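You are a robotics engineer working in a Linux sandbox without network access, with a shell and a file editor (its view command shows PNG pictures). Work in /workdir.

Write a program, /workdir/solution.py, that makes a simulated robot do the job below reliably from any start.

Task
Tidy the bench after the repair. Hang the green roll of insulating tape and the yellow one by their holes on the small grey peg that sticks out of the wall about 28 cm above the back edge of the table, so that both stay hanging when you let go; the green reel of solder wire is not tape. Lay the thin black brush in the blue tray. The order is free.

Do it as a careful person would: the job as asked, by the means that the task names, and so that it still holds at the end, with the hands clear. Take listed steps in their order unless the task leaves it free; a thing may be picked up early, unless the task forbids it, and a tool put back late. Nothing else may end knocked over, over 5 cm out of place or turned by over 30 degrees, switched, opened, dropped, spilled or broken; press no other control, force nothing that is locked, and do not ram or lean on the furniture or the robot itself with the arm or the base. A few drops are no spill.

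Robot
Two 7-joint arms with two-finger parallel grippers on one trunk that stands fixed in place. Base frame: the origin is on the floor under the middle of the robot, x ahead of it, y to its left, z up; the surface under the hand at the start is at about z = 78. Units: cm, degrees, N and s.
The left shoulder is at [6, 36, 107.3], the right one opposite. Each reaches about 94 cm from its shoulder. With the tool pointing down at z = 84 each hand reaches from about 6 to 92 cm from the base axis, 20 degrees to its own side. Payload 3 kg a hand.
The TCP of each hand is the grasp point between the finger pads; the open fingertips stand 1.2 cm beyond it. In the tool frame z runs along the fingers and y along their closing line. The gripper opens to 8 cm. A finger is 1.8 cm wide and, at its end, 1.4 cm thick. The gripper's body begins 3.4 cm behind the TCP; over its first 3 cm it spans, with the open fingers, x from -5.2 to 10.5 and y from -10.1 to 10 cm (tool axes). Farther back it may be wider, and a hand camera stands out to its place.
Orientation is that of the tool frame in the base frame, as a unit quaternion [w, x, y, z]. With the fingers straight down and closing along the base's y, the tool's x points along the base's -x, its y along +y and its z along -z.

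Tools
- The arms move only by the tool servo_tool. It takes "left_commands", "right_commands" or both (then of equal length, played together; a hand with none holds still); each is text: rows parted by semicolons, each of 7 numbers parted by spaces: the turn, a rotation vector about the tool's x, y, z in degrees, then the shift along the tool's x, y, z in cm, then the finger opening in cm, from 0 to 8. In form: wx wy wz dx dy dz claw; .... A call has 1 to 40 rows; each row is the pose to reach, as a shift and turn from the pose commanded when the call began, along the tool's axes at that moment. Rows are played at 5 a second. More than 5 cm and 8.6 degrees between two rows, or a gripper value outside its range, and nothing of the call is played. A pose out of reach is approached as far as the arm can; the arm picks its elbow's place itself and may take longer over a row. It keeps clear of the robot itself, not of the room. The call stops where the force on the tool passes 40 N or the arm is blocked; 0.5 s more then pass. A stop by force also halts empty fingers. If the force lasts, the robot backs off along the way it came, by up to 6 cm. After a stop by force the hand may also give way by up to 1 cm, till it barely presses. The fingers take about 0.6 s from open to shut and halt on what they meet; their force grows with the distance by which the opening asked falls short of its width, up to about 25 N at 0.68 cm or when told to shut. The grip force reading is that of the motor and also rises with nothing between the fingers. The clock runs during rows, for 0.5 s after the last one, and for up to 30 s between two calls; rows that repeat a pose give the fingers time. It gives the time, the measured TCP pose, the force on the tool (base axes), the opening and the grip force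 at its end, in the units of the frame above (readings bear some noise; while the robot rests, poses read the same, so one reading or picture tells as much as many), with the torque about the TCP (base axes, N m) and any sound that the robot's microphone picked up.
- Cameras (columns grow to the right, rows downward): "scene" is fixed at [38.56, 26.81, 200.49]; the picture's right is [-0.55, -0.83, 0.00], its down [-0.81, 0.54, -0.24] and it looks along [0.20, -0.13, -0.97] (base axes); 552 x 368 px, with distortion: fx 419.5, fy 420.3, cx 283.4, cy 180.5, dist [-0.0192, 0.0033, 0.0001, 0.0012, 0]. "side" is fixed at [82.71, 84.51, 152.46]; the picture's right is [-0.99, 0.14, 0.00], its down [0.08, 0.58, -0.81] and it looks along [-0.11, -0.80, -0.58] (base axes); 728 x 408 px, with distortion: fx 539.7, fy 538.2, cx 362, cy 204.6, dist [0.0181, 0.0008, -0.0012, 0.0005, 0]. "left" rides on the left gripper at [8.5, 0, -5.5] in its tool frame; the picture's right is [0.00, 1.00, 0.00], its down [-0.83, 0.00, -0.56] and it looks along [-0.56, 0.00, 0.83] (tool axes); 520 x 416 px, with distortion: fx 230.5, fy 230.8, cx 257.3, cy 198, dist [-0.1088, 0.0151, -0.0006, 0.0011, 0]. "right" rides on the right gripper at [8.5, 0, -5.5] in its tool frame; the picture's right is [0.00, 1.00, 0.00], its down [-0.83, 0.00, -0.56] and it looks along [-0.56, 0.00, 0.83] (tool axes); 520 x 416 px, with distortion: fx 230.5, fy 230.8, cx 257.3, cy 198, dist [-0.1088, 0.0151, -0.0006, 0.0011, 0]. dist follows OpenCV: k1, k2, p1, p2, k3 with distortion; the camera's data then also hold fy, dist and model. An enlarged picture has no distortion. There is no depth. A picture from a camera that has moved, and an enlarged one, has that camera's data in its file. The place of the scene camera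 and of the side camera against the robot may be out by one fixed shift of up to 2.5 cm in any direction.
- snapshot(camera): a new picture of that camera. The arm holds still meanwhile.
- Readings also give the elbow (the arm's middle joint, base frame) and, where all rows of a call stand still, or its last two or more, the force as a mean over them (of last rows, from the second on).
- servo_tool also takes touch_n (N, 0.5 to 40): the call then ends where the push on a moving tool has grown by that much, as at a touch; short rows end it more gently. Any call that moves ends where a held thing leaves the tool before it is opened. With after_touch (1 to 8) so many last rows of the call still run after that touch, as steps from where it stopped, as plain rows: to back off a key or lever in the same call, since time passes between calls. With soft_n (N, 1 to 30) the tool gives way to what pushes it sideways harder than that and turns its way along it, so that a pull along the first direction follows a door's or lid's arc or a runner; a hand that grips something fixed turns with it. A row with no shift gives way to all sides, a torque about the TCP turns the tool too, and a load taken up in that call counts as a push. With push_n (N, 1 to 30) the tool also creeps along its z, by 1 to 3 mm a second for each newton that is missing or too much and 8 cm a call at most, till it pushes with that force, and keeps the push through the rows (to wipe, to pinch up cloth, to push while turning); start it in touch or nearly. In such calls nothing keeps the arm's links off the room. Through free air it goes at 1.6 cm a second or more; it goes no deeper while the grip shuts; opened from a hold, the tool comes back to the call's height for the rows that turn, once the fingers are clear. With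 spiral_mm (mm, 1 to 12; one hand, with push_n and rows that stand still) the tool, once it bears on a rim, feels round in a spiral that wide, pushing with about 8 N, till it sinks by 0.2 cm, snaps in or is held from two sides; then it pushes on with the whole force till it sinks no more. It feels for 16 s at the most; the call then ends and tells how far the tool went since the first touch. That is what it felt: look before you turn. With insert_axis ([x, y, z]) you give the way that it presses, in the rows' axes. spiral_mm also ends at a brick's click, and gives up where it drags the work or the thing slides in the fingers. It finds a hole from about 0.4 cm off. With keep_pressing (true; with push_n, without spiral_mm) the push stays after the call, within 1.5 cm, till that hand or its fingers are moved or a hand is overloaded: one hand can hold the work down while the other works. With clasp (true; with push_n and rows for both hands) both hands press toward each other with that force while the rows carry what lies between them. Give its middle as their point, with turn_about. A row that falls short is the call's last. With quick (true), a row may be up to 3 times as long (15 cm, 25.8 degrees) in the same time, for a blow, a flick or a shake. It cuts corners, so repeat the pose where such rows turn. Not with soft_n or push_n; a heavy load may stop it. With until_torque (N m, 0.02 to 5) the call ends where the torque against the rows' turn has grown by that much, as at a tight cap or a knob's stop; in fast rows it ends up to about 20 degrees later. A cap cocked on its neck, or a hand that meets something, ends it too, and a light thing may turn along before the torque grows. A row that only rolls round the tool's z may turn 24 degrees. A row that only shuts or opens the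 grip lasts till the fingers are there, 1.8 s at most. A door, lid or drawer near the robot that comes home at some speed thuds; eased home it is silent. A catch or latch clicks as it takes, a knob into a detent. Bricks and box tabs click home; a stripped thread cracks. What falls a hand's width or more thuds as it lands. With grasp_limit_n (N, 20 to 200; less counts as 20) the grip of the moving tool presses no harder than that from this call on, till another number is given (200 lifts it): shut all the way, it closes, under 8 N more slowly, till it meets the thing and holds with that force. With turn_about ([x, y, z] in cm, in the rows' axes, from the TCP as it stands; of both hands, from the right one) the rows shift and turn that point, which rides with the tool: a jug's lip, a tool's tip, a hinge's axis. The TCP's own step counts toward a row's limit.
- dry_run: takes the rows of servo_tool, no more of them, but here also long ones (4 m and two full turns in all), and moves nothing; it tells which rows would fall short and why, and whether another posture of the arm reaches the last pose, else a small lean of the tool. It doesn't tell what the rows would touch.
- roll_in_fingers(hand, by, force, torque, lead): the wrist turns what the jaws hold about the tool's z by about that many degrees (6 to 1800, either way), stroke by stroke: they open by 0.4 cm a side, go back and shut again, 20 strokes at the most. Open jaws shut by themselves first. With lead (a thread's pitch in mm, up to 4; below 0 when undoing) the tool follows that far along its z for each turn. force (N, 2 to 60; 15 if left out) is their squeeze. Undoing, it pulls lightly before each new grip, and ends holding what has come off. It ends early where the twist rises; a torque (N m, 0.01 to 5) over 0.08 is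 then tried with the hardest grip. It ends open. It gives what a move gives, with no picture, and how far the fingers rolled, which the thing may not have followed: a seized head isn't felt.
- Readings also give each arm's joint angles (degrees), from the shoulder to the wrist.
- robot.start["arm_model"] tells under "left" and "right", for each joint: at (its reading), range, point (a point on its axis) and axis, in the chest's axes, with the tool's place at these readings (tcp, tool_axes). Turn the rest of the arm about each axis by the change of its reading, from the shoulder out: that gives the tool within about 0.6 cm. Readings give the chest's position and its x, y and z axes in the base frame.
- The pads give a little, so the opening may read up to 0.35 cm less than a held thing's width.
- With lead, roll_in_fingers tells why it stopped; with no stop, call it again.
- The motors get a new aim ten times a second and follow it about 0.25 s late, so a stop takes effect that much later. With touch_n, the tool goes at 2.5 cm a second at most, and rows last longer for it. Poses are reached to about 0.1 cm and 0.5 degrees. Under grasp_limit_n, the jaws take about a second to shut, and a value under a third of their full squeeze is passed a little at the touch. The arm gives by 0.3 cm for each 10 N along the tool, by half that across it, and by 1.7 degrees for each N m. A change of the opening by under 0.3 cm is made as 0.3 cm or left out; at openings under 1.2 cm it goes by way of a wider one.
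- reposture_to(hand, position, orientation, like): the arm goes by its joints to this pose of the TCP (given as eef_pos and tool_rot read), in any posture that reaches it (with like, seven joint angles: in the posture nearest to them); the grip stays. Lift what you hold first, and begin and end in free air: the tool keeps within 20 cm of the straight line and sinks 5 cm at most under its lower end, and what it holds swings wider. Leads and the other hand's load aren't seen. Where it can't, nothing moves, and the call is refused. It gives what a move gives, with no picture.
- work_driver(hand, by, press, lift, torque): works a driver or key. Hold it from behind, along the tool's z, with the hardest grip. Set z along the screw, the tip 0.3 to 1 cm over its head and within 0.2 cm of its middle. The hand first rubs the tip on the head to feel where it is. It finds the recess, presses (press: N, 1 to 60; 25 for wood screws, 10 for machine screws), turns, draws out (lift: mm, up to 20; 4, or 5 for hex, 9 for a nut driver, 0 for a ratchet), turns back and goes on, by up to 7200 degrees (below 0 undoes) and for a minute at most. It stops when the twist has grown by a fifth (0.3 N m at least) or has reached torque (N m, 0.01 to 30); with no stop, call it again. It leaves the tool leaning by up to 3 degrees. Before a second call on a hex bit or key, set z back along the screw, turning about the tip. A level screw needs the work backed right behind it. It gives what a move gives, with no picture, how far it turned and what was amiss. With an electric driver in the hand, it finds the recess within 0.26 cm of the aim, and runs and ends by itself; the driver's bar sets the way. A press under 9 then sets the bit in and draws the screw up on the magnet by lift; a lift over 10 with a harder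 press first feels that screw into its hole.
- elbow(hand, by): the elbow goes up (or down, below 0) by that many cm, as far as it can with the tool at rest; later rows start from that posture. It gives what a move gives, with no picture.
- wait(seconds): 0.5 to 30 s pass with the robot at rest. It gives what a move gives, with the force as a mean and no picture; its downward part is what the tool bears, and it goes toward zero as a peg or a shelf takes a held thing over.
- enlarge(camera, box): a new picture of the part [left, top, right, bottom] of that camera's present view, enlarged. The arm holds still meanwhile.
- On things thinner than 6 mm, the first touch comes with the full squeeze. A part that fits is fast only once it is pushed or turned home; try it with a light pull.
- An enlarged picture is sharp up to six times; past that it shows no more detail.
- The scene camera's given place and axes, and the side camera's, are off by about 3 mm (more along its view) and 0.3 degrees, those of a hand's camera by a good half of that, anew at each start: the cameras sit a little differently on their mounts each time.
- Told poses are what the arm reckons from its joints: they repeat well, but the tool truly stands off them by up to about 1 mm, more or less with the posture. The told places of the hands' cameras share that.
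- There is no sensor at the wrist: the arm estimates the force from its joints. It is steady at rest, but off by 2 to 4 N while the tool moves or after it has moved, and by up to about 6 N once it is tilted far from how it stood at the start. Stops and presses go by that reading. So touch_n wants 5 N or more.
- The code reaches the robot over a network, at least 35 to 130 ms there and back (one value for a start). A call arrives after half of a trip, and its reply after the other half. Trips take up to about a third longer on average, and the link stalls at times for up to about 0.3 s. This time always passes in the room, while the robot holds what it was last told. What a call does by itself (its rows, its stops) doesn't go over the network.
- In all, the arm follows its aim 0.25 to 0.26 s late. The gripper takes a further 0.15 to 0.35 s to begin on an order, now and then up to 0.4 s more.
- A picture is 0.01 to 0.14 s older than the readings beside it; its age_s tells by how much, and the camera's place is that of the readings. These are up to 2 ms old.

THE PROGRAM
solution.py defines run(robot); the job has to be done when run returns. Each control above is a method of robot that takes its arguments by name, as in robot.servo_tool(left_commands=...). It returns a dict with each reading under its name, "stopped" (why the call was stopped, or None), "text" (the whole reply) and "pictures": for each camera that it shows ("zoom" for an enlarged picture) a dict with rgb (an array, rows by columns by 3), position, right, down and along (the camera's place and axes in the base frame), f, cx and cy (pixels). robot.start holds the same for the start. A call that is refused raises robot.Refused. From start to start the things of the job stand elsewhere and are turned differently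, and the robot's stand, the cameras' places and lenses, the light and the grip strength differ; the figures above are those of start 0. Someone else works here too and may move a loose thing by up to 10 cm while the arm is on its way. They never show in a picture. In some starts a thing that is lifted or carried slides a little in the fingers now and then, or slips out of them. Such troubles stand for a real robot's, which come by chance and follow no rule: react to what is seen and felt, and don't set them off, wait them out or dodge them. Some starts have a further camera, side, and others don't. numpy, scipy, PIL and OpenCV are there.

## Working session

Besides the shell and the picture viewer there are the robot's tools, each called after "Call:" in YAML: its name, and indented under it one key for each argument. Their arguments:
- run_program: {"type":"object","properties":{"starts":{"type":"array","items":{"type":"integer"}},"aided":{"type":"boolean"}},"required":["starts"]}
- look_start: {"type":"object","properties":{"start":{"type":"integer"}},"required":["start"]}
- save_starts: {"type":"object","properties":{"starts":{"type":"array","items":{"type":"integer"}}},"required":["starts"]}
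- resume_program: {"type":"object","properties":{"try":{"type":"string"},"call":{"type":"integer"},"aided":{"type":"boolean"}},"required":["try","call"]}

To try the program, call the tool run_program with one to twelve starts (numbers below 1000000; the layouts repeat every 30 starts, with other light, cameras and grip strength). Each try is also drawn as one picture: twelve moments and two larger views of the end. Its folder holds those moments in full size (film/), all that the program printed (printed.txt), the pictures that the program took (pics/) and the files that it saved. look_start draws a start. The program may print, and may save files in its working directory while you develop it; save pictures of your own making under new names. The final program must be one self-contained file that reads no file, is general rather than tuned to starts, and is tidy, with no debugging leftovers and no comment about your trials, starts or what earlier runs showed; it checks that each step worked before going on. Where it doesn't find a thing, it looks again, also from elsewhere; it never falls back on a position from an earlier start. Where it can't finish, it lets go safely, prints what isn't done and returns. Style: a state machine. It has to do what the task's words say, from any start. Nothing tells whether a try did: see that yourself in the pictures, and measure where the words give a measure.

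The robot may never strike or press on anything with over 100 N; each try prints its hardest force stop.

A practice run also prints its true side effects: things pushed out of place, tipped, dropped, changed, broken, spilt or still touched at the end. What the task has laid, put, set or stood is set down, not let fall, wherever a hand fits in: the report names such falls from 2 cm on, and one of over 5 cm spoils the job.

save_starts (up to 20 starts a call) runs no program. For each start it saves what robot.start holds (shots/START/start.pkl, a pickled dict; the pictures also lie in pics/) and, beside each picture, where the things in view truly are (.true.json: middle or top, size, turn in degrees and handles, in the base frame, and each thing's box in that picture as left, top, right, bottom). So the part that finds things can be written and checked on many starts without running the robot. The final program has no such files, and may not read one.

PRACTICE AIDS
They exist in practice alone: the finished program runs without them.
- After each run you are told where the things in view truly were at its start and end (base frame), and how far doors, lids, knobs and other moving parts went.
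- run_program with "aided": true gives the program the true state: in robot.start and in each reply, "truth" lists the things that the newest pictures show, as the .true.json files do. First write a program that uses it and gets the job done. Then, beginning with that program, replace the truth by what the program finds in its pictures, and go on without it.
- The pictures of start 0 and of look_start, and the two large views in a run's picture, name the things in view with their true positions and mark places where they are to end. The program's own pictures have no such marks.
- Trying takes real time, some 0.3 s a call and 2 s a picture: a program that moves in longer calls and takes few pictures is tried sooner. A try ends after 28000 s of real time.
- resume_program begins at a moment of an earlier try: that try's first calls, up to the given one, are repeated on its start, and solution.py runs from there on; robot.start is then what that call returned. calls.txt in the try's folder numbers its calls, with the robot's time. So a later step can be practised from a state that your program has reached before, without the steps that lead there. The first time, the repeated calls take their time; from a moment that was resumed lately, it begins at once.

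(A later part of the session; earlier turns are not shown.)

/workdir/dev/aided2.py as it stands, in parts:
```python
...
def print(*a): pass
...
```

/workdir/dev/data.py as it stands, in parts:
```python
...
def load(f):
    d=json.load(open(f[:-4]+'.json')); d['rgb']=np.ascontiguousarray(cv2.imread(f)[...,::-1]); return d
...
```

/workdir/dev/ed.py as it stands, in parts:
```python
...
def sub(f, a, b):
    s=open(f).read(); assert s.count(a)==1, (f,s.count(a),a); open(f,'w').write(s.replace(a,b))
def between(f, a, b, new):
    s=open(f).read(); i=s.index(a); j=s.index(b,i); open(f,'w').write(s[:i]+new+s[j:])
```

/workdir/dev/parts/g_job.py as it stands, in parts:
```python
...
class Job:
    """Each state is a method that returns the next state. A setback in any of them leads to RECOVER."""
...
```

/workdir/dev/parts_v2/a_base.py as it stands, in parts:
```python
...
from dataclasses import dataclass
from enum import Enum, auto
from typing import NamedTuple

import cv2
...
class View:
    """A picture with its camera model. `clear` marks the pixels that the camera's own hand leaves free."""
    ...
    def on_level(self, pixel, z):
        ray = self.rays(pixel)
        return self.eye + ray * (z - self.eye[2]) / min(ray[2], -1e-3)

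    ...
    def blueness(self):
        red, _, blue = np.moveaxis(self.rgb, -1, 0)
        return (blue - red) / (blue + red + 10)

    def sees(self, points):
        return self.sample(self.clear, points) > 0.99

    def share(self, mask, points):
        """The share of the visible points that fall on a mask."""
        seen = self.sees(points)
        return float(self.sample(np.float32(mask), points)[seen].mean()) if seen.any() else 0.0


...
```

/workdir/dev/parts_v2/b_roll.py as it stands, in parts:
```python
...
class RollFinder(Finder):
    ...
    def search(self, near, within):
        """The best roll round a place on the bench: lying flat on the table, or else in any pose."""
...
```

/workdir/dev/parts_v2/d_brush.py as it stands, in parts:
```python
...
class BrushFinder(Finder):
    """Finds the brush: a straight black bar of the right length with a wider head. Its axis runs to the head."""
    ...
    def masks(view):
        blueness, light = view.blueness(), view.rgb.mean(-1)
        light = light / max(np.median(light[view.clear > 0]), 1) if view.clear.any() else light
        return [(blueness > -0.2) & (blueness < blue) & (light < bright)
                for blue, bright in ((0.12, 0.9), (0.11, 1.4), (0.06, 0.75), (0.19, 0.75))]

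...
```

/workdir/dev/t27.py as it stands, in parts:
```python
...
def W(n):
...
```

```bash
cd /workdir; cat > dev/t27c.py <<'E'
__name__='x'
exec(open('/workdir/dev/t27.py').read())
for n,col in [('176_zoom',120),('182_zoom',60),('160_right',150),('164_right',150),('140_right',330),('151_right',380)]:
    v=W(n); L=v.rgb[:,col-3:col+4].mean((1,2)); d=np.gradient(L)
    out=[]
    for r in range(2,len(L)-2):
        if abs(d[r])>3 and abs(d[r])==np.abs(d[r-2:r+3]).max():
            p=v.on_level([col,r],78)
            if 8<p[0]<20: out.append((r,round(float(d[r]),1),round(float(p[0]),2)))
    print(n,v.eye,out)
E
python dev/t27c.py; cat dev/inj_brush.py dev/inj_wall.py dev/build.sh dev/ed.py
```

```text
176_zoom [ 20.03 -22.19 109.91] [(103, -21.3, 12.93), (172, -6.4, 16.89), (180, 24.2, 17.36), (203, -8.9, 18.73)]
182_zoom [ 26.08 -25.86 110.02] [(101, -10.5, 17.51), (132, 22.3, 18.71)]
160_right [ 16.01 -22.18 109.9 ] [(133, -52.4, 13.05), (157, 27.2, 16.34), (173, -16.3, 18.58), (178, 6.3, 19.28), (181, -6.9, 19.71)]
164_right [ 23.59 -22.04 109.91] [(86, -47.0, 14.03), (110, -7.3, 17.23), (117, 36.5, 18.17), (121, -27.9, 18.71), (125, 6.1, 19.25), (129, -5.9, 19.79)]
140_right [ 27.02 -29.91 109.93] [(16, -22.6, 17.63), (25, 20.7, 18.61), (35, -7.0, 19.72)]
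151_right [ 29.32 -36.97 109.99] [(42, -24.1, 17.89), (49, 17.4, 18.75)]

# dev only: skip the rolls, drop the brush once on its way
_job_init = Job.__init__
def _init(self, robot):
    _job_init(self, robot)
    self.tasks[0].done = self.tasks[1].done = True
    self.dropped = False
Job.__init__ = _init
_lay = Job.lay_brush
def _lay_drop(self):
    if self.dropped:
        return _lay(self)
    self.dropped = True
    arm = self.task.arm; start = arm.pose; arm.trail.clear()
    k = int(abs(self.task.thing.centre[0]) // 2) % 6
    dx, dy, yaw = [(0, 13, 0), (3, 12, 40), (0, -4, 30), (2, 4, 80), (-1, 15.5, 90), (5, 9, 10)][k]
    _log('INJECT', k, dx, dy, yaw)
    arm.go(Pose(at_height(start.at, 85), start.axes))
    arm.go(Pose(at_height(self.tray.centre + [dx, dy, 0], 85), orient(yaw)))
    arm.jaws(3.0)
    raise Setback('the held thing left the tool')
Job.lay_brush = _lay_drop

# dev only: skip the rolls, drop the brush once on its way
_job_init = Job.__init__
def _init(self, robot):
    _job_init(self, robot)
    self.tasks[0].done = self.tasks[1].done = True
    self.dropped = False
Job.__init__ = _init
_lay = Job.lay_brush
def _lay_drop(self):
    if self.dropped:
        return _lay(self)
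    self.dropped = True
    arm = self.task.arm; start = arm.pose; arm.trail.clear()
    k = int(round(self.tray.centre[1] / -5)) % 3
    dx, dy, yaw = [(0, 14.3, 0), (1, 14.1, 2), (-2, 14.7, -3)][k]
    _log('INJECT', k, dx, dy, yaw)
    arm.go(Pose(at_height(start.at, 85), start.axes))
    arm.go(Pose(at_height(self.tray.centre + [dx, dy, 0], 85), orient(yaw)))
    arm.jaws(3.0)
    raise Setback('the held thing left the tool')
Job.lay_brush = _lay_drop
#!/bin/bash
# build.sh dev [extra files] | final
cd /workdir
if [ "$1" = final ]; then cat dev/parts/*.py > solution.py; else shift; cat dev/parts/*.py dev/hook.py dev/hook2.py "$@" > solution.py; fi
python3 -m py_compile solution.py && wc -l solution.py; rm -rf __pycache__
P='/workdir/dev/parts/'
A,B,C,D,E,F,G=(P+n+'.py' for n in ('a_base','b_roll','c_peg','d_brush','e_cloud','f_arm','g_job'))
def sub(f, a, b):
    s=open(f).read(); assert s.count(a)==1, (f,s.count(a),a); open(f,'w').write(s.replace(a,b))
def between(f, a, b, new):
    s=open(f).read(); i=s.index(a); j=s.index(b,i); open(f,'w').write(s[:i]+new+s[j:])
```

Call:
save_starts:
  starts: [20,21,22,23,24,25,26,27,28,29]

```text
shots/20: start.pkl, pics/000_scene.true.json, pics/000_right.true.json, pics/000_left.true.json, pics/000_side.true.json
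shots/21: start.pkl, pics/000_scene.true.json, pics/000_right.true.json, pics/000_left.true.json, pics/000_side.true.json
shots/22: start.pkl, pics/000_scene.true.json, pics/000_right.true.json, pics/000_left.true.json, pics/000_side.true.json
shots/23: start.pkl, pics/000_scene.true.json, pics/000_right.true.json, pics/000_left.true.json, pics/000_side.true.json
shots/24: start.pkl, pics/000_scene.true.json, pics/000_right.true.json, pics/000_left.true.json, pics/000_side.true.json
shots/25: start.pkl, pics/000_scene.true.json, pics/000_right.true.json, pics/000_left.true.json, pics/000_side.true.json
shots/26: start.pkl, pics/000_scene.true.json, pics/000_right.true.json, pics/000_left.true.json, pics/000_side.true.json
shots/27: start.pkl, pics/000_scene.true.json, pics/000_right.true.json, pics/000_left.true.json, pics/000_side.true.json
shots/28: start.pkl, pics/000_scene.true.json, pics/000_right.true.json, pics/000_left.true.json, pics/000_side.true.json
shots/29: start.pkl, pics/000_scene.true.json, pics/000_right.true.json, pics/000_left.true.json, pics/000_side.true.json
```

```bash
cd /workdir; cp -r dev/parts dev/parts_v2; python - <<'E'
import json,glob
for d in range(20,30):
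    seen=None
    for f in glob.glob(f'/workdir/shots/{d}/pics/*.true.json'):
        t=json.load(open(f))
        t=t if isinstance(t,list) else t.get('things',t)
        for x in t:
            if 'brush' in x['name']: seen=x
    print(d, seen and (seen['centre'],seen['yaw']))
E
cat dev/hook.py dev/hook2.py; grep -n "blueness()" dev/parts/*.py; cat dev/parts/b_roll.py | head -60
```

```text
20 ([32.5, 1.2, 78.7], -124.0)
21 ([31.4, -7.4, 78.7], -137.0)
22 ([40.2, 16.5, 78.7], -115.0)
23 ([40.7, -14.4, 78.7], 165.0)
24 ([31.4, 11.6, 78.7], 22.0)
25 ([34.4, 1.6, 78.7], -152.0)
26 ([36.9, -7.4, 78.7], -7.0)
27 ([19.5, -22.3, 78.7], 93.0)
28 ([29.6, -3.3, 78.7], -147.0)
29 ([29.5, -0.1, 78.7], 86.0)


# ---- development hook (not part of the final program) ----
import pickle as _pickle
_inner_run = run
_META = []
_TAG = ['']


def _log(*a):
    with open('log.txt', 'a') as f:
        f.write(' '.join(str(x) for x in a) + '\n')


class _Proxy:
    def __init__(self, robot):
        self._r = robot; self.start = robot.start; self.Refused = robot.Refused; self._seen = None; self._last = robot.start; self._n = 0
        self._truth(robot.start)

    def _truth(self, r):
        cur = [(t['name'][:4], t.get('centre', t.get('top')), t['yaw'], t.get('tilt')) for t in r.get('truth') or [] if t['name'] in ('insulating tape', 'anti-static brush', 'parts tray')]
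        if cur and cur != self._seen:
            _log('      truth', ' '.join(f'{n}{c}/{y:.0f}/{t}' for n, c, y, t in cur if not self._seen or (n, c, y, t) not in self._seen)); self._seen = cur

    def __getattr__(self, name):
        def call(**kw):
            self._n += 1
            try:
                r = getattr(self._r, name)(**kw)
            except self.Refused as e:
                _log(f'  #{self._n}', name, 'REFUSED', e); raise
            if 'left_eef_pos' in r:
                self._last = r
            if name in ('snapshot', 'enlarge'):
                L = self._last
                _META.append(dict(n=self._n, name=name, camera=kw['camera'], tag=_TAG[0], truth=r.get('truth'), **{k: L[k] for k in L if k.endswith(('eef_pos', 'tool_rot', '_width'))}))
                _pickle.dump(_META, open('meta.pkl', 'wb'))
            elif name == 'dry_run':
                if 'every row' not in r['text']: _log(f'  #{self._n} dry', r['text'][:200])
            else:
                for h in ('left', 'right'):
                    if h + '_commands' in kw or kw.get('hand') == h:
                        extra = [l for l in r['text'].split('\n') if not l.startswith(('left', 'right', 'chest', 't:', 'stopped'))]
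                        _log(f'  #{self._n}', name[:5], h[0], r['t'], r[h + '_eef_pos'], 'w', r[h + '_width'], [round(a) for a in r[h + '_joint angles']], 'F', r[h + '_force'], (r['stopped'] or '')[:110], *extra)
            self._truth(r)
            return r
        return call


def run(robot):
    _inner_run(_Proxy(robot))

_job_run = Job.run
def _wrap(name):
    f = getattr(Job, name)
    def g(self, *a, **k):
        if name.upper() in State.__members__:
            _TAG[0] = name; _log('STATE', name, self.task.name if self.task else '')
        r = f(self, *a, **k)
        if name == 'see': _log('   see', np.round(r.centre, 2), np.round(r.axis, 2), round(r.score, 2), 'tool', np.round(self.task.arm.pose.to_tool(r.centre), 2))
        if name == 'choose': _log('   plan', np.round(r.pose.at, 2), 'yaw', round(np.degrees(np.arctan2(-r.pose.axes[0, 1], r.pose.axes[1, 1]))), 'z', np.round(r.pose.axes[:, 2], 2), r.opening, 'cost', round(r.cost, 2))
        if name == 'after_setback': _log('!! SETBACK', a[0].name, a[1])
        if name in ('find_roll', 'find_brush') and self.task.thing: _log('   found', np.round(self.task.thing.centre, 2), np.round(self.task.thing.axis, 2), round(self.task.thing.score, 2))
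        if name == 'find_peg': _log('   peg', np.round(self.peg.centre, 2), np.round(self.peg.axis, 3), round(self.peg.score, 2))
        if name == 'find_tray': _log('   tray', np.round(self.tray.centre, 2), np.round(self.tray.axis, 3), round(self.tray.score, 2))
        if name == 'finish': _log('RESULT', [(t.done, t.tries) for t in self.tasks])
        return r
    setattr(Job, name, g)
for _n in [s.name.lower() for s in State if s.name != 'DONE'] + ['see', 'choose', 'after_setback']: _wrap(_n)
dev/parts/b_roll.py:59:        card = view.share(view.blueness() < -0.04, face + (CORE_RADIUS + HOLE_RADIUS) / 2 * out)
dev/parts/d_brush.py:22:        blueness, light = view.blueness(), view.rgb.mean(-1)
dev/parts/d_brush.py:39:        apart = min(view.share((view.blueness() > 0.1) & (field > 0), flank) for flank in flanks)
dev/parts/d_brush.py:103:    blue = np.float32(view.blueness() > 0.15) * view.clear


# ---------------------------------------------------------------- the rolls

def near_face(centre, axis, eye):
    """The middle of the roll's face that is turned to the eye."""
    return centre + ROLL_HALF * axis * np.sign((eye - centre) @ axis + 1e-9)


def roll_silhouette(centre, axis, eye):
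    out = ring(axis, 60)
    wall_seen = out @ (eye - centre) > ROLL_RADIUS
    rims = []
    for side in (axis, -axis):
        face_seen = side @ (eye - centre) > ROLL_HALF
        rims.append(centre + ROLL_HALF * side + ROLL_RADIUS * out[wall_seen != face_seen])
    return np.vstack(rims)


def roll_core(centre, axis, eye):
    return near_face(centre, axis, eye) + CORE_RADIUS * ring(axis, 40)


class RollFinder(Finder):
    """Finds the roll of one colour: a ring of tape of the right size round a card core."""

    def __init__(self, views, colour):
        self.colour = colour
        super().__init__(views)

    def masks(self, view):
        """A strict mask of the tape's colour, and looser ones for where its gloss pales it."""
        red, green, blue = np.moveaxis(view.rgb, -1, 0)
        if self.colour == 'green':
            depth = (green - np.maximum(red, blue)) / (green + 6)
            return depth > 0.14, depth > 0.06
        depth = (np.minimum(red, green) - blue) / (np.minimum(red, green) + 6) * (green < 1.15 * red)
        strict, hue = (depth > 0.46) & (green > 0.7 * red), green > 0.75 * red
        glare = green > (np.median(green[strict]) if strict.any() else 255)
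        return strict, hue & (depth > 0.34), hue & (depth > np.where(glare, 0.18, 0.34))

    @staticmethod
    def outline(centre, axis, eye):
        if abs(unit(eye - centre) @ axis) < 0.2:
            return roll_silhouette(centre, axis, eye)
        return np.vstack([roll_silhouette(centre, axis, eye), roll_core(centre, axis, eye)])

    @staticmethod
    def rate(roll, view, field):
        """How well a view shows the roll's rim, tape and core (0 to 1), and how much that view counts."""
        shape = roll.centre, roll.axis, view.eye
        facing = abs(unit(view.eye - roll.centre) @ roll.axis)
        face, out = near_face(*shape), ring(roll.axis, 40)
        seen = view.sees(face + ROLL_RADIUS * out).mean()
        if facing < 0.2 or seen < 0.4:
            return 0.0, 0.0
        tape = view.share(field < 0, face + (ROLL_RADIUS + CORE_RADIUS) / 2 * out)
        hollow = view.share(field > 0, face + 0.8 * HOLE_RADIUS * out)
        card = view.share(view.blueness() < -0.04, face + (CORE_RADIUS + HOLE_RADIUS) / 2 * out)
        rim = outline_match(roll_silhouette(*shape), view, field)
```

```bash
cd /workdir; python - <<'E'
exec(open('/workdir/dev/ed.py').read())
sub(A,'''    def sees(self, points):
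''','''    def beyond_cloth(self):
        """Marks the pixels outside the outermost blue ones, such as the floor and the robot past the table's edge."""
        blue = np.uint8((self.blueness() > 0.15) & (self.rgb[..., 2] > 40) & (self.clear > 0))
        corners = cv2.findNonZero(cv2.morphologyEx(blue, cv2.MORPH_OPEN, np.ones((3, 3), np.uint8)))
        return cv2.fillConvexPoly(blue * 0, cv2.convexHull(corners), 1) == 0 if corners is not None else blue > 1

    def sees(self, points):
''')
sub(D,'''        return [(blueness > -0.2) & (blueness < blue) & (light < bright)
''','''        neutral = (blueness > -0.2) & ~view.beyond_cloth()
        return [neutral & (blueness < blue) & (light < bright)
''')
sub(D,'''        apart = min(view.share((view.blueness() > 0.1) & (field > 0), flank) for flank in flanks)
''','''        ground = (view.blueness() > 0.1) & (field > 0) | view.beyond_cloth()
        apart = min(view.share(ground, flank) for flank in flanks)
''')
E
python dev/t27.py
```

```text
['169_right', '166_right', '164_right', '162_right', '160_right'] Thing(centre=array([ 19.6 , -22.16,  78.8 ]), axis=array([-0.05,  1.  , -0.  ]), score=np.float64(0.9925470721667822)) Thing(centre=array([ 19.6 , -22.17,  78.8 ]), axis=array([-0.05,  1.  , -0.  ]), score=np.float64(0.9925470721667822))
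['173_zoom', '176_zoom', '179_zoom'] Thing(centre=array([ 19.67, -22.12,  78.8 ]), axis=array([-0.05,  1.  ,  0.  ]), score=np.float64(1.0)) Thing(centre=array([ 19.67, -22.12,  78.8 ]), axis=array([-0.05,  1.  ,  0.  ]), score=np.float64(1.0))
['182_zoom'] Thing(centre=array([ 19.62, -22.06,  78.8 ]), axis=array([-0.04,  1.  ,  0.  ]), score=np.float64(0.8025948712912326)) Thing(centre=array([ 19.62, -22.06,  78.8 ]), axis=array([-0.04,  1.  ,  0.  ]), score=np.float64(0.8025948712912326))
['155_zoom'] Thing(centre=array([0., 0., 0.]), axis=array([0., 0., 1.]), score=0.0) Thing(centre=array([ 19.5, -22.3,  78.8]), axis=array([-0.05,  1.  ,  0.  ]), score=np.float64(0.0))
['157_zoom'] Thing(centre=array([0., 0., 0.]), axis=array([0., 0., 1.]), score=0.0) Thing(centre=array([ 19.5, -22.3,  78.8]), axis=array([-0.05,  1.  ,  0.  ]), score=np.float64(0.0))
['158_zoom'] Thing(centre=array([ 19.58, -22.2 ,  78.8 ]), axis=array([ 0.02, -1.  ,  0.  ]), score=np.float64(0.7962669405237162)) Thing(centre=array([ 19.67, -22.39,  78.8 ]), axis=array([-0.04,  1.  ,  0.  ]), score=np.float64(0.7868064054076667))
```

View /workdir/view/m.png

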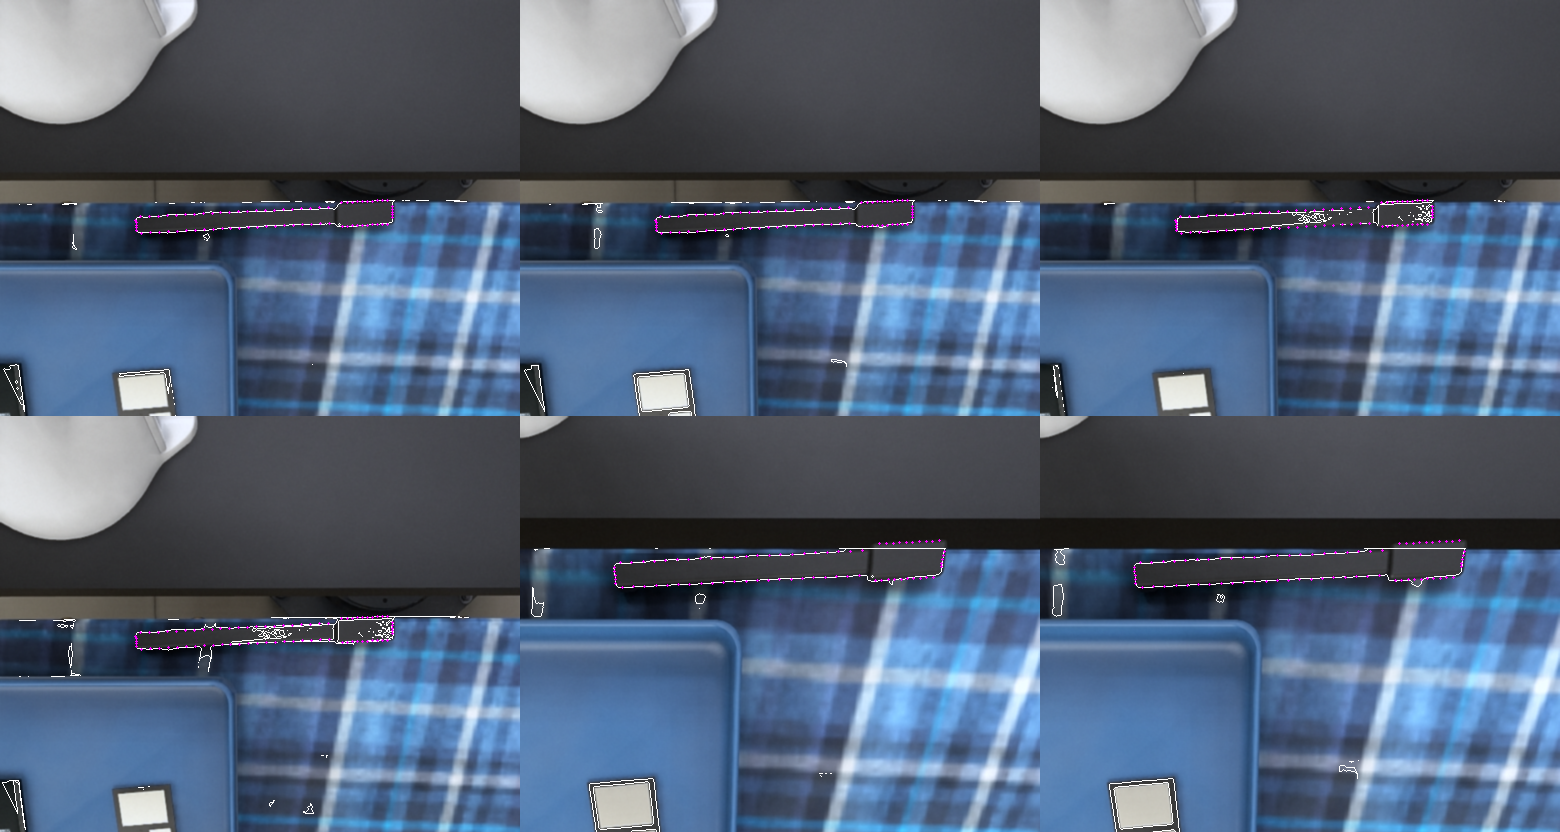

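```bash
cd /workdir; cat > dev/t27d.py <<'E'
__name__='x'
exec(open('/workdir/dev/t27.py').read())
old={}
for f in sorted(glob.glob('/workdir/dev/parts_v2/*.py')): exec(compile(open(f).read(),f,'exec'),old)
true=np.array([19.5,-22.3,78.8])
fs=sorted(glob.glob(R+'*.png'))
names=[f.split('/')[-1][:-4] for f in fs]
names=[n for n in names if 153<=int(n[:3])<=330]
cam='right'; rights=[]
def cmp(vs,near,within,tag):
    a=old['BrushFinder'](vs).search(near,within); b=BrushFinder(vs).search(near,within)
    if max(a.score,b.score)>0.25: print(tag,'TRUE' if np.linalg.norm(b.centre-true)<2 else '    ',np.round(b.centre,1),'old %.2f new %.2f'%(a.score,b.score),flush=True)
for i,n in enumerate(names):
    if 'zoom' not in n: cam=n[4:]
    if cam!='right':
        if 'zoom' in n:
            v=View(load(R+n+'.png'),cam); cmp([v],v.on_level(v.size/2,78.8),5,n+' '+cam)
        continue
    v=W(n)
    if 'zoom' in n:
        cmp([v],v.on_level(v.size/2,78.8),5,n)
        if len(rights)>=5:
            vs=rights[-6:-1][::-1] if len(rights)>5 else rights[::-1]
            cmp(vs,v.on_level(v.size/2,78.8),10,n+' five')
        rights=[]
    else: rights.append(v)
E
time python dev/t27d.py
```

```text
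154_zoom      [69.3 -0.8 78.8] old 0.39 new 0.39
155_zoom      [69.3 -0.7 78.8] old 0.44 new 0.44
157_zoom      [54.2 -1.  78.8] old 0.42 new 0.42
158_zoom TRUE [ 19.6 -22.2  78.8] old 0.46 new 0.80
173_zoom TRUE [ 19.7 -22.2  78.8] old 0.54 new 1.00
173_zoom five TRUE [ 19.6 -22.2  78.8] old 0.60 new 0.99
176_zoom TRUE [ 19.7 -22.1  78.8] old 0.52 new 1.00
179_zoom TRUE [ 19.7 -22.   78.8] old 0.67 new 1.00
182_zoom TRUE [ 19.6 -22.1  78.8] old 0.48 new 0.80
184_zoom      [ 72.2 -18.7  78.8] old 0.44 new 0.44
200_zoom TRUE [ 19.6 -22.2  78.8] old 0.51 new 1.00
200_zoom five TRUE [ 19.6 -22.2  78.8] old 0.62 new 0.98
203_zoom TRUE [ 19.7 -22.1  78.8] old 0.54 new 1.00
206_zoom TRUE [ 19.7 -22.   78.8] old 0.70 new 1.00
210_zoom      [55.3 14.5 78.8] old 0.26 new 0.26
211_zoom      [55.8 19.1 78.8] old 0.35 new 0.35
216_zoom      [ 77.8 -13.3  78.8] old 0.44 new 0.44
217_zoom      [68.6  2.6 78.8] old 0.33 new 0.33
218_zoom      [62.6 -0.1 78.8] old 0.30 new 0.30
219_zoom      [69.6 -1.3 78.8] old 0.40 new 0.40
233_zoom      [ 75.3 -13.2  78.8] old 0.27 new 0.27
233_zoom five      [ 79.3 -13.1  79.3] old 0.43 new 0.43
237_zoom      [69.5 -1.3 78.8] old 0.34 new 0.34
240_zoom      [69.7 -1.3 78.8] old 0.30 new 0.30
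243_zoom      [ 52.5 -16.2  78.8] old 0.38 new 0.38
244_zoom      [ 47.  -22.5  78.8] old 0.28 new 0.28
245_zoom      [ 53.2 -29.4  78.8] old 0.28 new 0.28
246_zoom      [ 72.8 -20.8  78.8] old 0.33 new 0.33
250_zoom      [ 64.9 -55.7  78.8] old 0.35 new 0.35
251_zoom      [ 59.3 -61.   78.8] old 0.63 new 0.63
267_zoom      [ 65.4 -60.7  78.8] old 0.48 new 0.48
267_zoom five      [ 57.1 -56.   78.8] old 0.52 new 0.52
270_zoom      [ 64.6 -66.3  78.8] old 0.43 new 0.43
273_zoom      [ 65.1 -55.5  78.8] old 0.48 new 0.48
276_zoom scene      [52.8 -1.7 78.8] old 0.47 new 0.47
277_zoom scene      [ 45.5 -23.6  78.8] old 0.28 new 0.27
278_zoom scene      [ 69.3 -15.1  78.8] old 0.33 new 0.33
279_zoom scene      [ 70.  -13.8  78.8] old 0.34 new 0.34
293_zoom      [57.7  4.3 78.8] old 0.49 new 0.49
293_zoom five      [57.6  4.5 78.8] old 0.41 new 0.41
296_zoom      [57.6  4.2 78.8] old 0.33 new 0.33
299_zoom      [60.4 -8.1 78.8] old 0.27 new 0.27
302_zoom side      [56.1  3.9 78.8] old 0.44 new 0.44
303_zoom side      [50.6 13.  78.8] old 0.39 new 0.39
304_zoom side      [52.7 -1.1 78.8] old 0.46 new 0.46
305_zoom side      [ 50.8 -22.4  78.8] old 0.30 new 0.30
319_zoom      [57.7  4.2 78.8] old 0.35 new 0.35
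319_zoom five      [57.6  4.4 78.8] old 0.43 new 0.43
323_zoom      [53.8 -0.2 78.8] old 0.36 new 0.36
326_zoom      [54.  -0.8 78.8] old 0.39 new 0.39
real	4m43.771s
user	4m42.072s
sys	0m0.790s
```

```bash
cd /workdir; python - <<'E'
exec(open('/workdir/dev/ed.py').read())
between(A,'    def beyond_cloth(self):','    def sees(self','''    @cached_property
    def beyond_cloth(self):
        """Marks the pixels outside the outermost blue ones, such as the floor and the robot past the table's edge."""
        blue = np.uint8((self.blueness() > 0.15) & (self.rgb[..., 2] > 40) & (self.clear > 0))
        blue = cv2.morphologyEx(blue, cv2.MORPH_OPEN, np.ones((3, 3), np.uint8))
        if not blue.any():
            return np.zeros(blue.shape, bool)
        return cv2.fillConvexPoly(blue, cv2.convexHull(cv2.findNonZero(blue)), 1) == 0

''')
sub(A,'from enum import Enum, auto\n','from enum import Enum, auto\nfrom functools import cached_property\n')
sub(D,'~view.beyond_cloth()','~view.beyond_cloth')
sub(D,'| view.beyond_cloth()','| view.beyond_cloth')
E
cat > dev/inj_skip.py <<'E'

# dev only: skip the rolls
_job_init = Job.__init__
def _init(self, robot):
    _job_init(self, robot)
    self.tasks[0].done = self.tasks[1].done = True
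Job.__init__ = _init
E
dev/build.sh dev dev/inj_skip.py; cat dev/lg.sh dev/sm.sh
```

```text
1531 solution.py
#!/bin/bash
# lg.sh run [from-pattern] : compact log (no plain look moves)
awk '/^STATE/{s=$2} !( (s ~ /find_|check_/) && /servo/ && !/stopped/ )' /workdir/runs/$1/log.txt | sed -E 's/ \[(-?[0-9]+, ){6}-?[0-9]+\]//; s/ +/ /g' | cut -c1-170
#!/bin/bash
# sm.sh runprefix : one-line summaries
for d in /workdir/runs/$1*; do echo "== $(basename $d) $(grep RESULT $d/log.txt) dry=$(grep -c ' dry ' $d/log.txt)"; awk '/^STATE/{s=$2} /^   (peg|tray|found)/{printf "%s %s | ", $1, $NF} /^   plan/{printf "c%s | ", $NF} /^   see/{for(i=1;i<=NF;i++) if($i=="tool") printf "%s ", $(i-1)} /SETBACK/{printf "!! "} END{print ""}' $d/log.txt; done
```

Call:
run_program:
  starts: [27,57]
  aided: true

```text
start 27: the program ran to its end; ended at 620 s after 689 calls; force stops 0; side effects: none; picture: runs/025_start27/film.png
truly, at the start (base frame, cm): insulating tape middle [75.0, 15.7, 78.9], turned -91.0 degrees; tape peg top [101.0, 25.0, 106.5], turned -90.0 degrees; insulating tape middle [66.5, 16.0, 78.9], turned -90.0 degrees; anti-static brush middle [19.5, -22.3, 78.7], turned 93.0 degrees; parts tray top [32.0, -37.0, 78.3], turned 0.0 degrees; yellow and red screwdriver middle [58.8, -9.3, 80.8], turned -75.0 degrees; heating plate middle [56.0, 33.5, 81.5], turned -90.0 degrees; heating plate dial middle [48.6, 27.3, 81.1], turned to 0.0 degrees (shut 0.0, open 270.0); cell tester slider middle [52.3, 19.3, 80.7], slid to -0.0 (shut 0.0, open 0.4); remote number three key middle [56.0, -12.6, 79.7], slid to -0.0 (shut 0.0, open 0.1); remote number six key middle [54.9, -12.7, 79.7], slid to -0.0 (shut 0.0, open 0.1); remote channel down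 key middle [58.5, -12.3, 79.7], slid to -0.0 (shut 0.0, open 0.1); remote number nine key middle [53.8, -12.8, 79.7], slid to -0.0 (shut 0.0, open 0.1); remote last key middle [52.7, -13.0, 79.7], slid to -0.0 (shut 0.0, open 0.1); remote number two key middle [55.9, -11.0, 79.7], slid to -0.0 (shut 0.0, open 0.1); remote exit key middle [61.5, -12.2, 79.7], slid to -0.0 (shut 0.0, open 0.1)
truly, at the end (base frame, cm): insulating tape middle [75.0, 15.7, 78.9], turned -91.0 degrees; tape peg top [101.0, 25.0, 106.5], turned -90.0 degrees; insulating tape middle [66.5, 16.0, 78.9], turned -90.0 degrees; anti-static brush middle [19.5, -22.3, 78.7], turned 93.0 degrees; parts tray top [32.0, -37.0, 78.3], turned 0.0 degrees; ultrasonic bath lid middle [57.6, 65.0, 90.1], turned to -0.0 degrees (shut 0.0, open 105.0); heating plate middle [56.0, 33.5, 81.5], turned -90.0 degrees; charger start key middle [47.3, -46.3, 79.7], slid to -0.0 (shut 0.0, open 0.2); battery charger middle [53.5, -43.5, 79.9], turned -90.0 degrees; heating plate dial middle [48.6, 27.3, 81.1], turned to 0.0 degrees (shut 0.0, open 270.0); spare phone battery middle [50.0, -34.4, 78.2], turned -88.0 degrees; green circuit board middle [49.5, 50.5, 78.1], turned -10.0 degrees; ultrasonic bath start key middle [52.0, 60.2, 81.5], slid to -0.0 (shut 0.0, open 0.2); soldering iron middle [62.4, -58.5, 82.1], turned 90.0 degrees; polishing sponge middle [33.0, 45.0, 78.9]; soldering iron lead middle [58.8, -52.6, 78.8]
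truly, parts that move: heating plate dial turns from 0 (shut) to 270 (open) degrees: 0 at the start, 0 to 0 on the way, 0 at the end; cell tester slider slides from 0 (shut) to 4 (open) mm: -0 at the start, -0 to -0 on the way, -0 at the end; remote number three key slides from 0 (shut) to 1 (open) mm: -0 at the start, -0 to -0 on the way, -0 at the end; remote number six key slides from 0 (shut) to 1 (open) mm: -0 at the start, -0 to -0 on the way, -0 at the end; remote channel down key slides from 0 (shut) to 1 (open) mm: -0 at the start, -0 to -0 on the way, -0 at the end; remote number nine key slides from 0 (shut) to 1 (open) mm: -0 at the start, -0 to -0 on the way, -0 at the end; remote last key slides from 0 (shut) to 1 (open) mm: -0 at the start, -0 to -0 on the way, -0 at the end; remote number two key slides from 0 (shut) to 1 (open) mm: -0 at the start, -0 to -0 on the way, -0 at the end
Setback with the brush: there is no room within reach for the hand.
Setback with the brush: there is no room within reach for the hand.
Setback with the brush: there is no room within reach for the hand.
Setback with the brush: there is no room within reach for the hand.
Setback with the brush: there is no room within reach for the hand.
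Setback with the brush: there is no room within reach for the hand.
Setback with the brush: there is no room within reach for the hand.
Setback with the brush: there is no room within reach for the hand.
Setback with the brush: there is no room within reach for the hand.
Setback with the brush: there is no room within reach for the hand.
Setback with the brush: there is no room within reach for the hand.
Setback with the brush: there is no room within reach for the hand.
Setback with the brush: there is no room within reach for the hand.
Setback with the brush: there is no room within reach for the hand.
Setback with the brush: there is no room within reach for the hand.
Setback with the brush: there is no room within reach for the hand.
Setback with the brush: there is no room within reach for the hand.
Setback with the brush: there is no room within reach for the hand.
Setback with the brush: there is no room within reach for the hand.
Setback with the brush: there is no room within reach for the hand.
Not done: the brush is not put away (there is no room within reach for the hand).

start 57: the program ran to its end; ended at 638 s after 677 calls; force stops 0; side effects: none; picture: runs/025_start57/film.png
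truly, at the start (base frame, cm): insulating tape middle [75.0, 15.7, 78.9], turned -91.0 degrees; tape peg top [101.0, 25.0, 106.5], turned -90.0 degrees; insulating tape middle [66.5, 16.0, 78.9], turned -90.0 degrees; anti-static brush middle [19.5, -22.3, 78.7], turned 93.0 degrees; parts tray top [32.0, -37.0, 78.3], turned 0.0 degrees; yellow and red screwdriver middle [58.8, -9.3, 80.8], turned -75.0 degrees; remote channel down key middle [58.5, -12.3, 79.7], slid to -0.0 (shut 0.0, open 0.1); remote text key middle [57.2, -12.4, 79.7], slid to -0.0 (shut 0.0, open 0.1); remote exit key middle [61.5, -12.2, 79.7], slid to -0.0 (shut 0.0, open 0.1); remote number three key middle [56.0, -12.6, 79.7], slid to -0.0 (shut 0.0, open 0.1); remote number six key middle [54.9, -12.7, 79.7], slid to -0.0 (shut 0.0, open 0.1); remote right arrow key middle [62.8, -11.4, 79.7], slid to -0.0 (shut 0.0, open 0.1); remote mute key middle [57.1, -10.9, 79.7], slid to -0.0 (shut 0.0, open 0.1); remote down arrow key middle [61.6, -10.5, 79.7], slid to -0.0 (shut 0.0, open 0.1); remote number two key middle [55.9, -11.0, 79.7], slid to -0.0 (shut 0.0, open 0.1); remote number nine key middle [53.8, -12.8, 79.7], slid to -0.0 (shut 0.0, open 0.1)
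truly, at the end (base frame, cm): insulating tape middle [75.0, 15.7, 78.9], turned -91.0 degrees; tape peg top [101.0, 25.0, 106.5], turned -90.0 degrees; insulating tape middle [66.5, 16.0, 78.9], turned -90.0 degrees; anti-static brush middle [19.5, -22.3, 78.7], turned 93.0 degrees; parts tray top [32.0, -37.0, 78.3], turned 0.0 degrees; ultrasonic bath lid middle [57.6, 65.0, 90.1], turned to -0.0 degrees (shut 0.0, open 105.0); heating plate middle [56.0, 33.5, 81.5], turned -90.0 degrees; charger start key middle [47.3, -46.3, 79.7], slid to -0.0 (shut 0.0, open 0.2); battery charger middle [53.5, -43.5, 79.9], turned -90.0 degrees; heating plate dial middle [48.6, 27.3, 81.1], turned to 0.0 degrees (shut 0.0, open 270.0); spare phone battery middle [50.0, -34.4, 78.2], turned -88.0 degrees; green circuit board middle [49.5, 50.5, 78.1], turned -10.0 degrees; ultrasonic bath start key middle [52.0, 60.2, 81.5], slid to -0.0 (shut 0.0, open 0.2); soldering iron middle [62.4, -58.5, 82.1], turned 90.0 degrees; polishing sponge middle [33.0, 45.0, 78.9]; soldering iron lead middle [58.8, -52.6, 78.8]
truly, parts that move: remote channel down key slides from 0 (shut) to 1 (open) mm: -0 at the start, -0 to -0 on the way, -0 at the end; remote text key slides from 0 (shut) to 1 (open) mm: -0 at the start, -0 to -0 on the way, -0 at the end; remote exit key slides from 0 (shut) to 1 (open) mm: -0 at the start, -0 to -0 on the way, -0 at the end; remote number three key slides from 0 (shut) to 1 (open) mm: -0 at the start, -0 to -0 on the way, -0 at the end; remote number six key slides from 0 (shut) to 1 (open) mm: -0 at the start, -0 to -0 on the way, -0 at the end; remote right arrow key slides from 0 (shut) to 1 (open) mm: -0 at the start, -0 to -0 on the way, -0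 at the end; remote mute key slides from 0 (shut) to 1 (open) mm: -0 at the start, -0 to -0 on the way, -0 at the end; remote down arrow key slides from 0 (shut) to 1 (open) mm: -0 at the start, -0 to -0 on the way, -0 at the end
Setback with the brush: there is no room within reach for the hand.
Setback with the brush: there is no room within reach for the hand.
Setback with the brush: there is no room within reach for the hand.
Setback with the brush: there is no room within reach for the hand.
Setback with the brush: there is no room within reach for the hand.
Setback with the brush: there is no room within reach for the hand.
Setback with the brush: there is no room within reach for the hand.
Setback with the brush: there is no room within reach for the hand.
Setback with the brush: there is no room within reach for the hand.
Setback with the brush: there is no room within reach for the hand.
Setback with the brush: there is no room within reach for the hand.
Setback with the brush: there is no room within reach for the hand.
Setback with the brush: there is no room within reach for the hand.
Setback with the brush: there is no room within reach for the hand.
Setback with the brush: there is no room within reach for the hand.
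Setback with the brush: there is no room within reach for the hand.
Setback with the brush: there is no room within reach for the hand.
Setback with the brush: there is no room within reach for the hand.
Setback with the brush: there is no room within reach for the hand.
Setback with the brush: there is no room within reach for the hand.
Not done: the brush is not put away (there is no room within reach for the hand).
```

```bash
cd /workdir; head -60 runs/025_start27/log.txt | cut -c1-330; python - <<'E'
import pickle,numpy as np
s=pickle.load(open('/workdir/shots/27/start.pkl','rb'))
print(s['arm_model']['right'])
E
```

```text
      truth insu[75.0, 15.7, 78.9]/-91/0 insu[66.5, 16.0, 78.9]/-90/0 anti[19.5, -22.3, 78.7]/93/0 part[32.0, -37.0, 78.3]/0/None
STATE next_task 
  #1 servo l 2.0 [48.0, 41.42, 117.23] w 8.0 [-1, -25, -6, 129, -2, 76, -5] F [0.4, -0.4, 0.8] 
STATE find_tray the brush
  #2 servo r 4.8 [34.42, -30.01, 103.13] w 8.0 [11, -39, 0, 159, 2, 70, 10] F [-1.3, 1.1, -0.8] 
      truth part[32.0, -37.0, 80.0]/0/0
  #4 servo r 6.8 [31.52, -36.93, 102.18] w 8.0 [5, -40, -6, 160, -4, 78, 2] F [-0.1, 3.4, 0.3] 
  #6 servo r 8.1 [35.65, -41.96, 102.24] w 8.0 [2, -30, -11, 153, -8, 74, -3] F [-0.1, 1.4, -0.1] 
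  #8 servo r 9.4 [39.11, -36.92, 102.25] w 8.0 [6, -24, -7, 148, -3, 73, 2] F [-2.9, 1.5, 0.1] 
  #10 servo r 10.8 [35.54, -31.92, 102.2] w 8.0 [9, -31, -2, 154, 1, 74, 6] F [-0.2, 0.8, -1.7] 
  #12 servo r 11.9 [35.57, -37.03, 102.17] w 8.0 [5, -31, -7, 154, -3, 74, 1] F [-0.5, 2.4, -0.7] 
   tray [ 32.15 -36.8   81.5 ] [1. 0. 0.] 0.87
STATE find_brush the brush
  #14 servo r 18.3 [33.31, 0.09, 102.87] w 8.0 [25, -10, 25, 135, 14, 63, 42] F [0.2, -0.7, 0.2] 
      truth 
  #20 servo r 22.5 [21.68, -22.2, 101.5] w 8.0 [24, -49, 6, 167, 16, 84, 23] F [-0.3, 1.2, -2.8] 
      truth part[32.0, -37.0, 80.0]/0/0
  #22 servo r 23.9 [25.66, -27.33, 101.62] w 8.0 [17, -45, 0, 164, 7, 84, 15] F [-1.1, 1.7, -1.6] 
  #24 servo r 25.2 [29.01, -22.09, 101.5] w 8.0 [20, -33, 4, 157, 11, 78, 19] F [-3.0, 0.1, -1.0] 
  #26 servo r 26.4 [25.56, -17.24, 101.58] w 8.0 [25, -35, 9, 158, 18, 78, 25] F [1.0, 0.9, -1.1] 
  #28 servo r 27.5 [25.58, -22.12, 101.55] w 8.0 [22, -41, 5, 162, 13, 80, 20] F [-0.4, 2.6, -1.6] 
   found [ 19.6 -22.2  78.8] [-0.05  1.   -0.  ] 0.99
STATE grip_brush the brush
  #30 dry right hand would fall short: row 1, 2, 3 (row 1: joint 2, 4 at its end (1 is at the shoulder); short by 2.3 cm and 23.0 degrees; another posture of the arm reaches the last pose)
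  #31 dry right hand would fall short: row 1, 2, 3 (row 1: joint 2, 4 at its end (1 is at the shoulder); short by 1.8 cm and 16.0 degrees; another posture of the arm reaches the last pose)
STATE free_brush the brush
  #32 dry right hand would fall short: row 1, 2, 3 (row 1: joint 4 at its end (1 is at the shoulder); short by 2.9 cm and 8.0 degrees; another posture of the arm reaches the last pose)
  #33 dry right hand would fall short: row 1, 2, 3 (row 1: joint 2, 4 at its end (1 is at the shoulder); short by 2.1 cm and 5.0 degrees; another posture of the arm reaches the last pose)
  #34 dry right hand would fall short: row 1, 2, 3 (row 1: joint 2, 4 at its end (1 is at the shoulder); short by 3.2 cm and 8.0 degrees; another posture of the arm reaches the last pose)
  #35 dry right hand would fall short: row 1, 2, 3 (row 1: joint 4 at its end (1 is at the shoulder); short by 4.9 cm and 12.0 degrees; no clear posture reaches the last pose from here; it does with the tool tu
  #36 dry right hand would fall short: row 1, 2, 3 (row 1: joint 2, 4 at its end (1 is at the shoulder); short by 3.3 cm and 8.0 degrees; another posture of the arm reaches the last pose)
  #37 dry right hand would fall short: row 1, 2, 3 (row 1: joint 2, 4 at its end (1 is at the shoulder); short by 2.6 cm and 6.0 degrees; another posture of the arm reaches the last pose)
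  #38 dry right hand would fall short: row 1, 2, 3 (row 1: joint 4 at its end (1 is at the shoulder); short by 5.0 cm and 12.0 degrees; another posture of the arm reaches the last pose)
  #39 dry right hand would fall short: row 1, 2, 3 (row 1: the arm would meet the robot's body; short by 5.1 cm and 12.0 degrees; no clear posture reaches the last pose from here; it does with the tool turned b
!! SETBACK FREE_BRUSH there is no room within reach for the hand
STATE recover the brush
STATE next_task the brush
STATE find_tray the brush
  #40 servo r 39.7 [32.61, -36.85, 103.09] w 8.0 [7, -45, -8, 162, -6, 73, 4] F [1.0, 0.5, -0.7] 
  #42 servo r 41.5 [31.58, -36.81, 102.2] w 8.0 [7, -40, -8, 160, -5, 77, 4] F [-0.6, 1.0, -0.3] 
  #44 servo r 42.9 [35.56, -41.83, 102.23] w 8.0 [4, -31, -13, 153, -9, 75, -2] F [-0.6, 0.7, -1.8] 
  #46 servo r 44.2 [39.17, -36.73, 102.14] w 8.0 [9, -24, -9, 148, -4, 73, 2] F [-1.8, 1.3, 1.2] 
  #48 servo r 45.6 [35.56, -31.83, 102.22] w 8.0 [13, -31, -6, 154, -1, 74, 9] F [-1.0, 0.7, -0.5] 
  #50 servo r 46.9 [35.71, -36.78, 102.18] w 8.0 [9, -31, -10, 154, -5, 75, 3] F [0.3, -0.5, -2.8] 
   tray [ 32.15 -36.8   81.5 ] [1. 0. 0.] 0.86
STATE find_brush the brush
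  #52 servo r 51.6 [25.49, -22.2, 101.5] w 8.0 [22, -40, 5, 162, 13, 81, 21] F [0.3, 0.0, -0.6] 
  #55 servo r 53.4 [21.59, -22.09, 101.56] w 8.0 [24, -49, 6, 167, 16, 84, 23] F [-1.3, 1.0, 1.6] 
  #57 servo r 54.7 [25.69, -27.14, 101.57] w 8.0 [18, -44, 0, 164, 7, 83, 15] F [-1.5, 2.3, -0.7] 
  #59 servo r 56.1 [29.05, -22.03, 101.47] w 8.0 [21, -33, 4, 157, 11, 78, 19] F [-1.7, 0.7, -0.2] 
  #61 servo r 57.6 [25.48, -17.13, 101.61] w 8.0 [26, -35, 9, 158, 18, 78, 26] F [-0.1, 1.8, -0.2] 
  #63 servo r 58.7 [25.68, -22.1, 101.56] w 8.0 [23, -40, 4, 162, 13, 80, 21] F [0.5, 0.3, -0.1] 
   found [ 19.6  -22.15  78.8 ] [-0.05  1.   -0.  ] 1.0
STATE grip_brush the brush
  #65 dry right hand would fall short: row 1, 2, 3 (row 1: joint 2, 4 at its end (1 is at the shoulder); short by 2.3 cm and 22.0 degrees; another posture of the arm reaches the last pose)
  #66 dry right hand would fall short: row 1, 2, 3 (row 1: joint 2, 4 at its end (1 is at the shoulder); short by 1.8 cm and 16.0 degrees; another posture of the arm reaches the last pose)
STATE free_brush the brush
  #67 dry right hand would fall short: row 1, 2, 3 (row 1: joint 4 at its end (1 is at the shoulder); short by 2.9 cm and 8.0 degrees; another posture of the arm reaches the last pose)
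  #68 dry right hand would fall short: row 1, 2, 3 (row 1: joint 2, 4 at its end (1 is at the shoulder); short by 2.1 cm and 5.0 degrees; another posture of the arm reaches the last pose)
  #69 dry right hand would fall short: row 1, 2, 3 (row 1: joint 2, 4 at its end (1 is at the shoulder); short by 3.2 cm and 8.0 degrees; another posture of the arm reaches the last pose)
{'at': [13.21, -3.65, 5.38, 98.52, 0.32, 85.11, 18.57], 'range': [[-164.0, 164.0], [-99.0, 99.0], [-164.0, 164.0], [6.0, 174.0], [-164.0, 164.0], [-33.0, 179.0], [-209.0, 119.0]], 'point': [[6.0, -36.0, 0.0], [6.0, -36.0, 0.0], [4.04, -36.46, 31.54], [11.85, -33.83, 32.06], [48.77, -21.39, 37.01], [48.77, -21.39, 37.01], [57.11, -18.6, 26.31]], 'axis': [[0.0, 0.0, 1.0], [-0.2285, 0.9735, 0.0], [-0.062, -0.0145, 0.998], [-0.3185, 0.9479, -0.006], [0.9446, 0.3169, -0.0851], [-0.3181, 0.9481, -0.0003], [0.0003, -0.0003, -1.0]], 'slides': [False, False, False, False, False, False, False], 'tcp': [57.12, -18.6, 16.31], 'tool_axes': [[-1.0, 0.0005, -0.0003], [0.0005, 1.0, -0.0003], [0.0003, -0.0003, -1.0]]}
```

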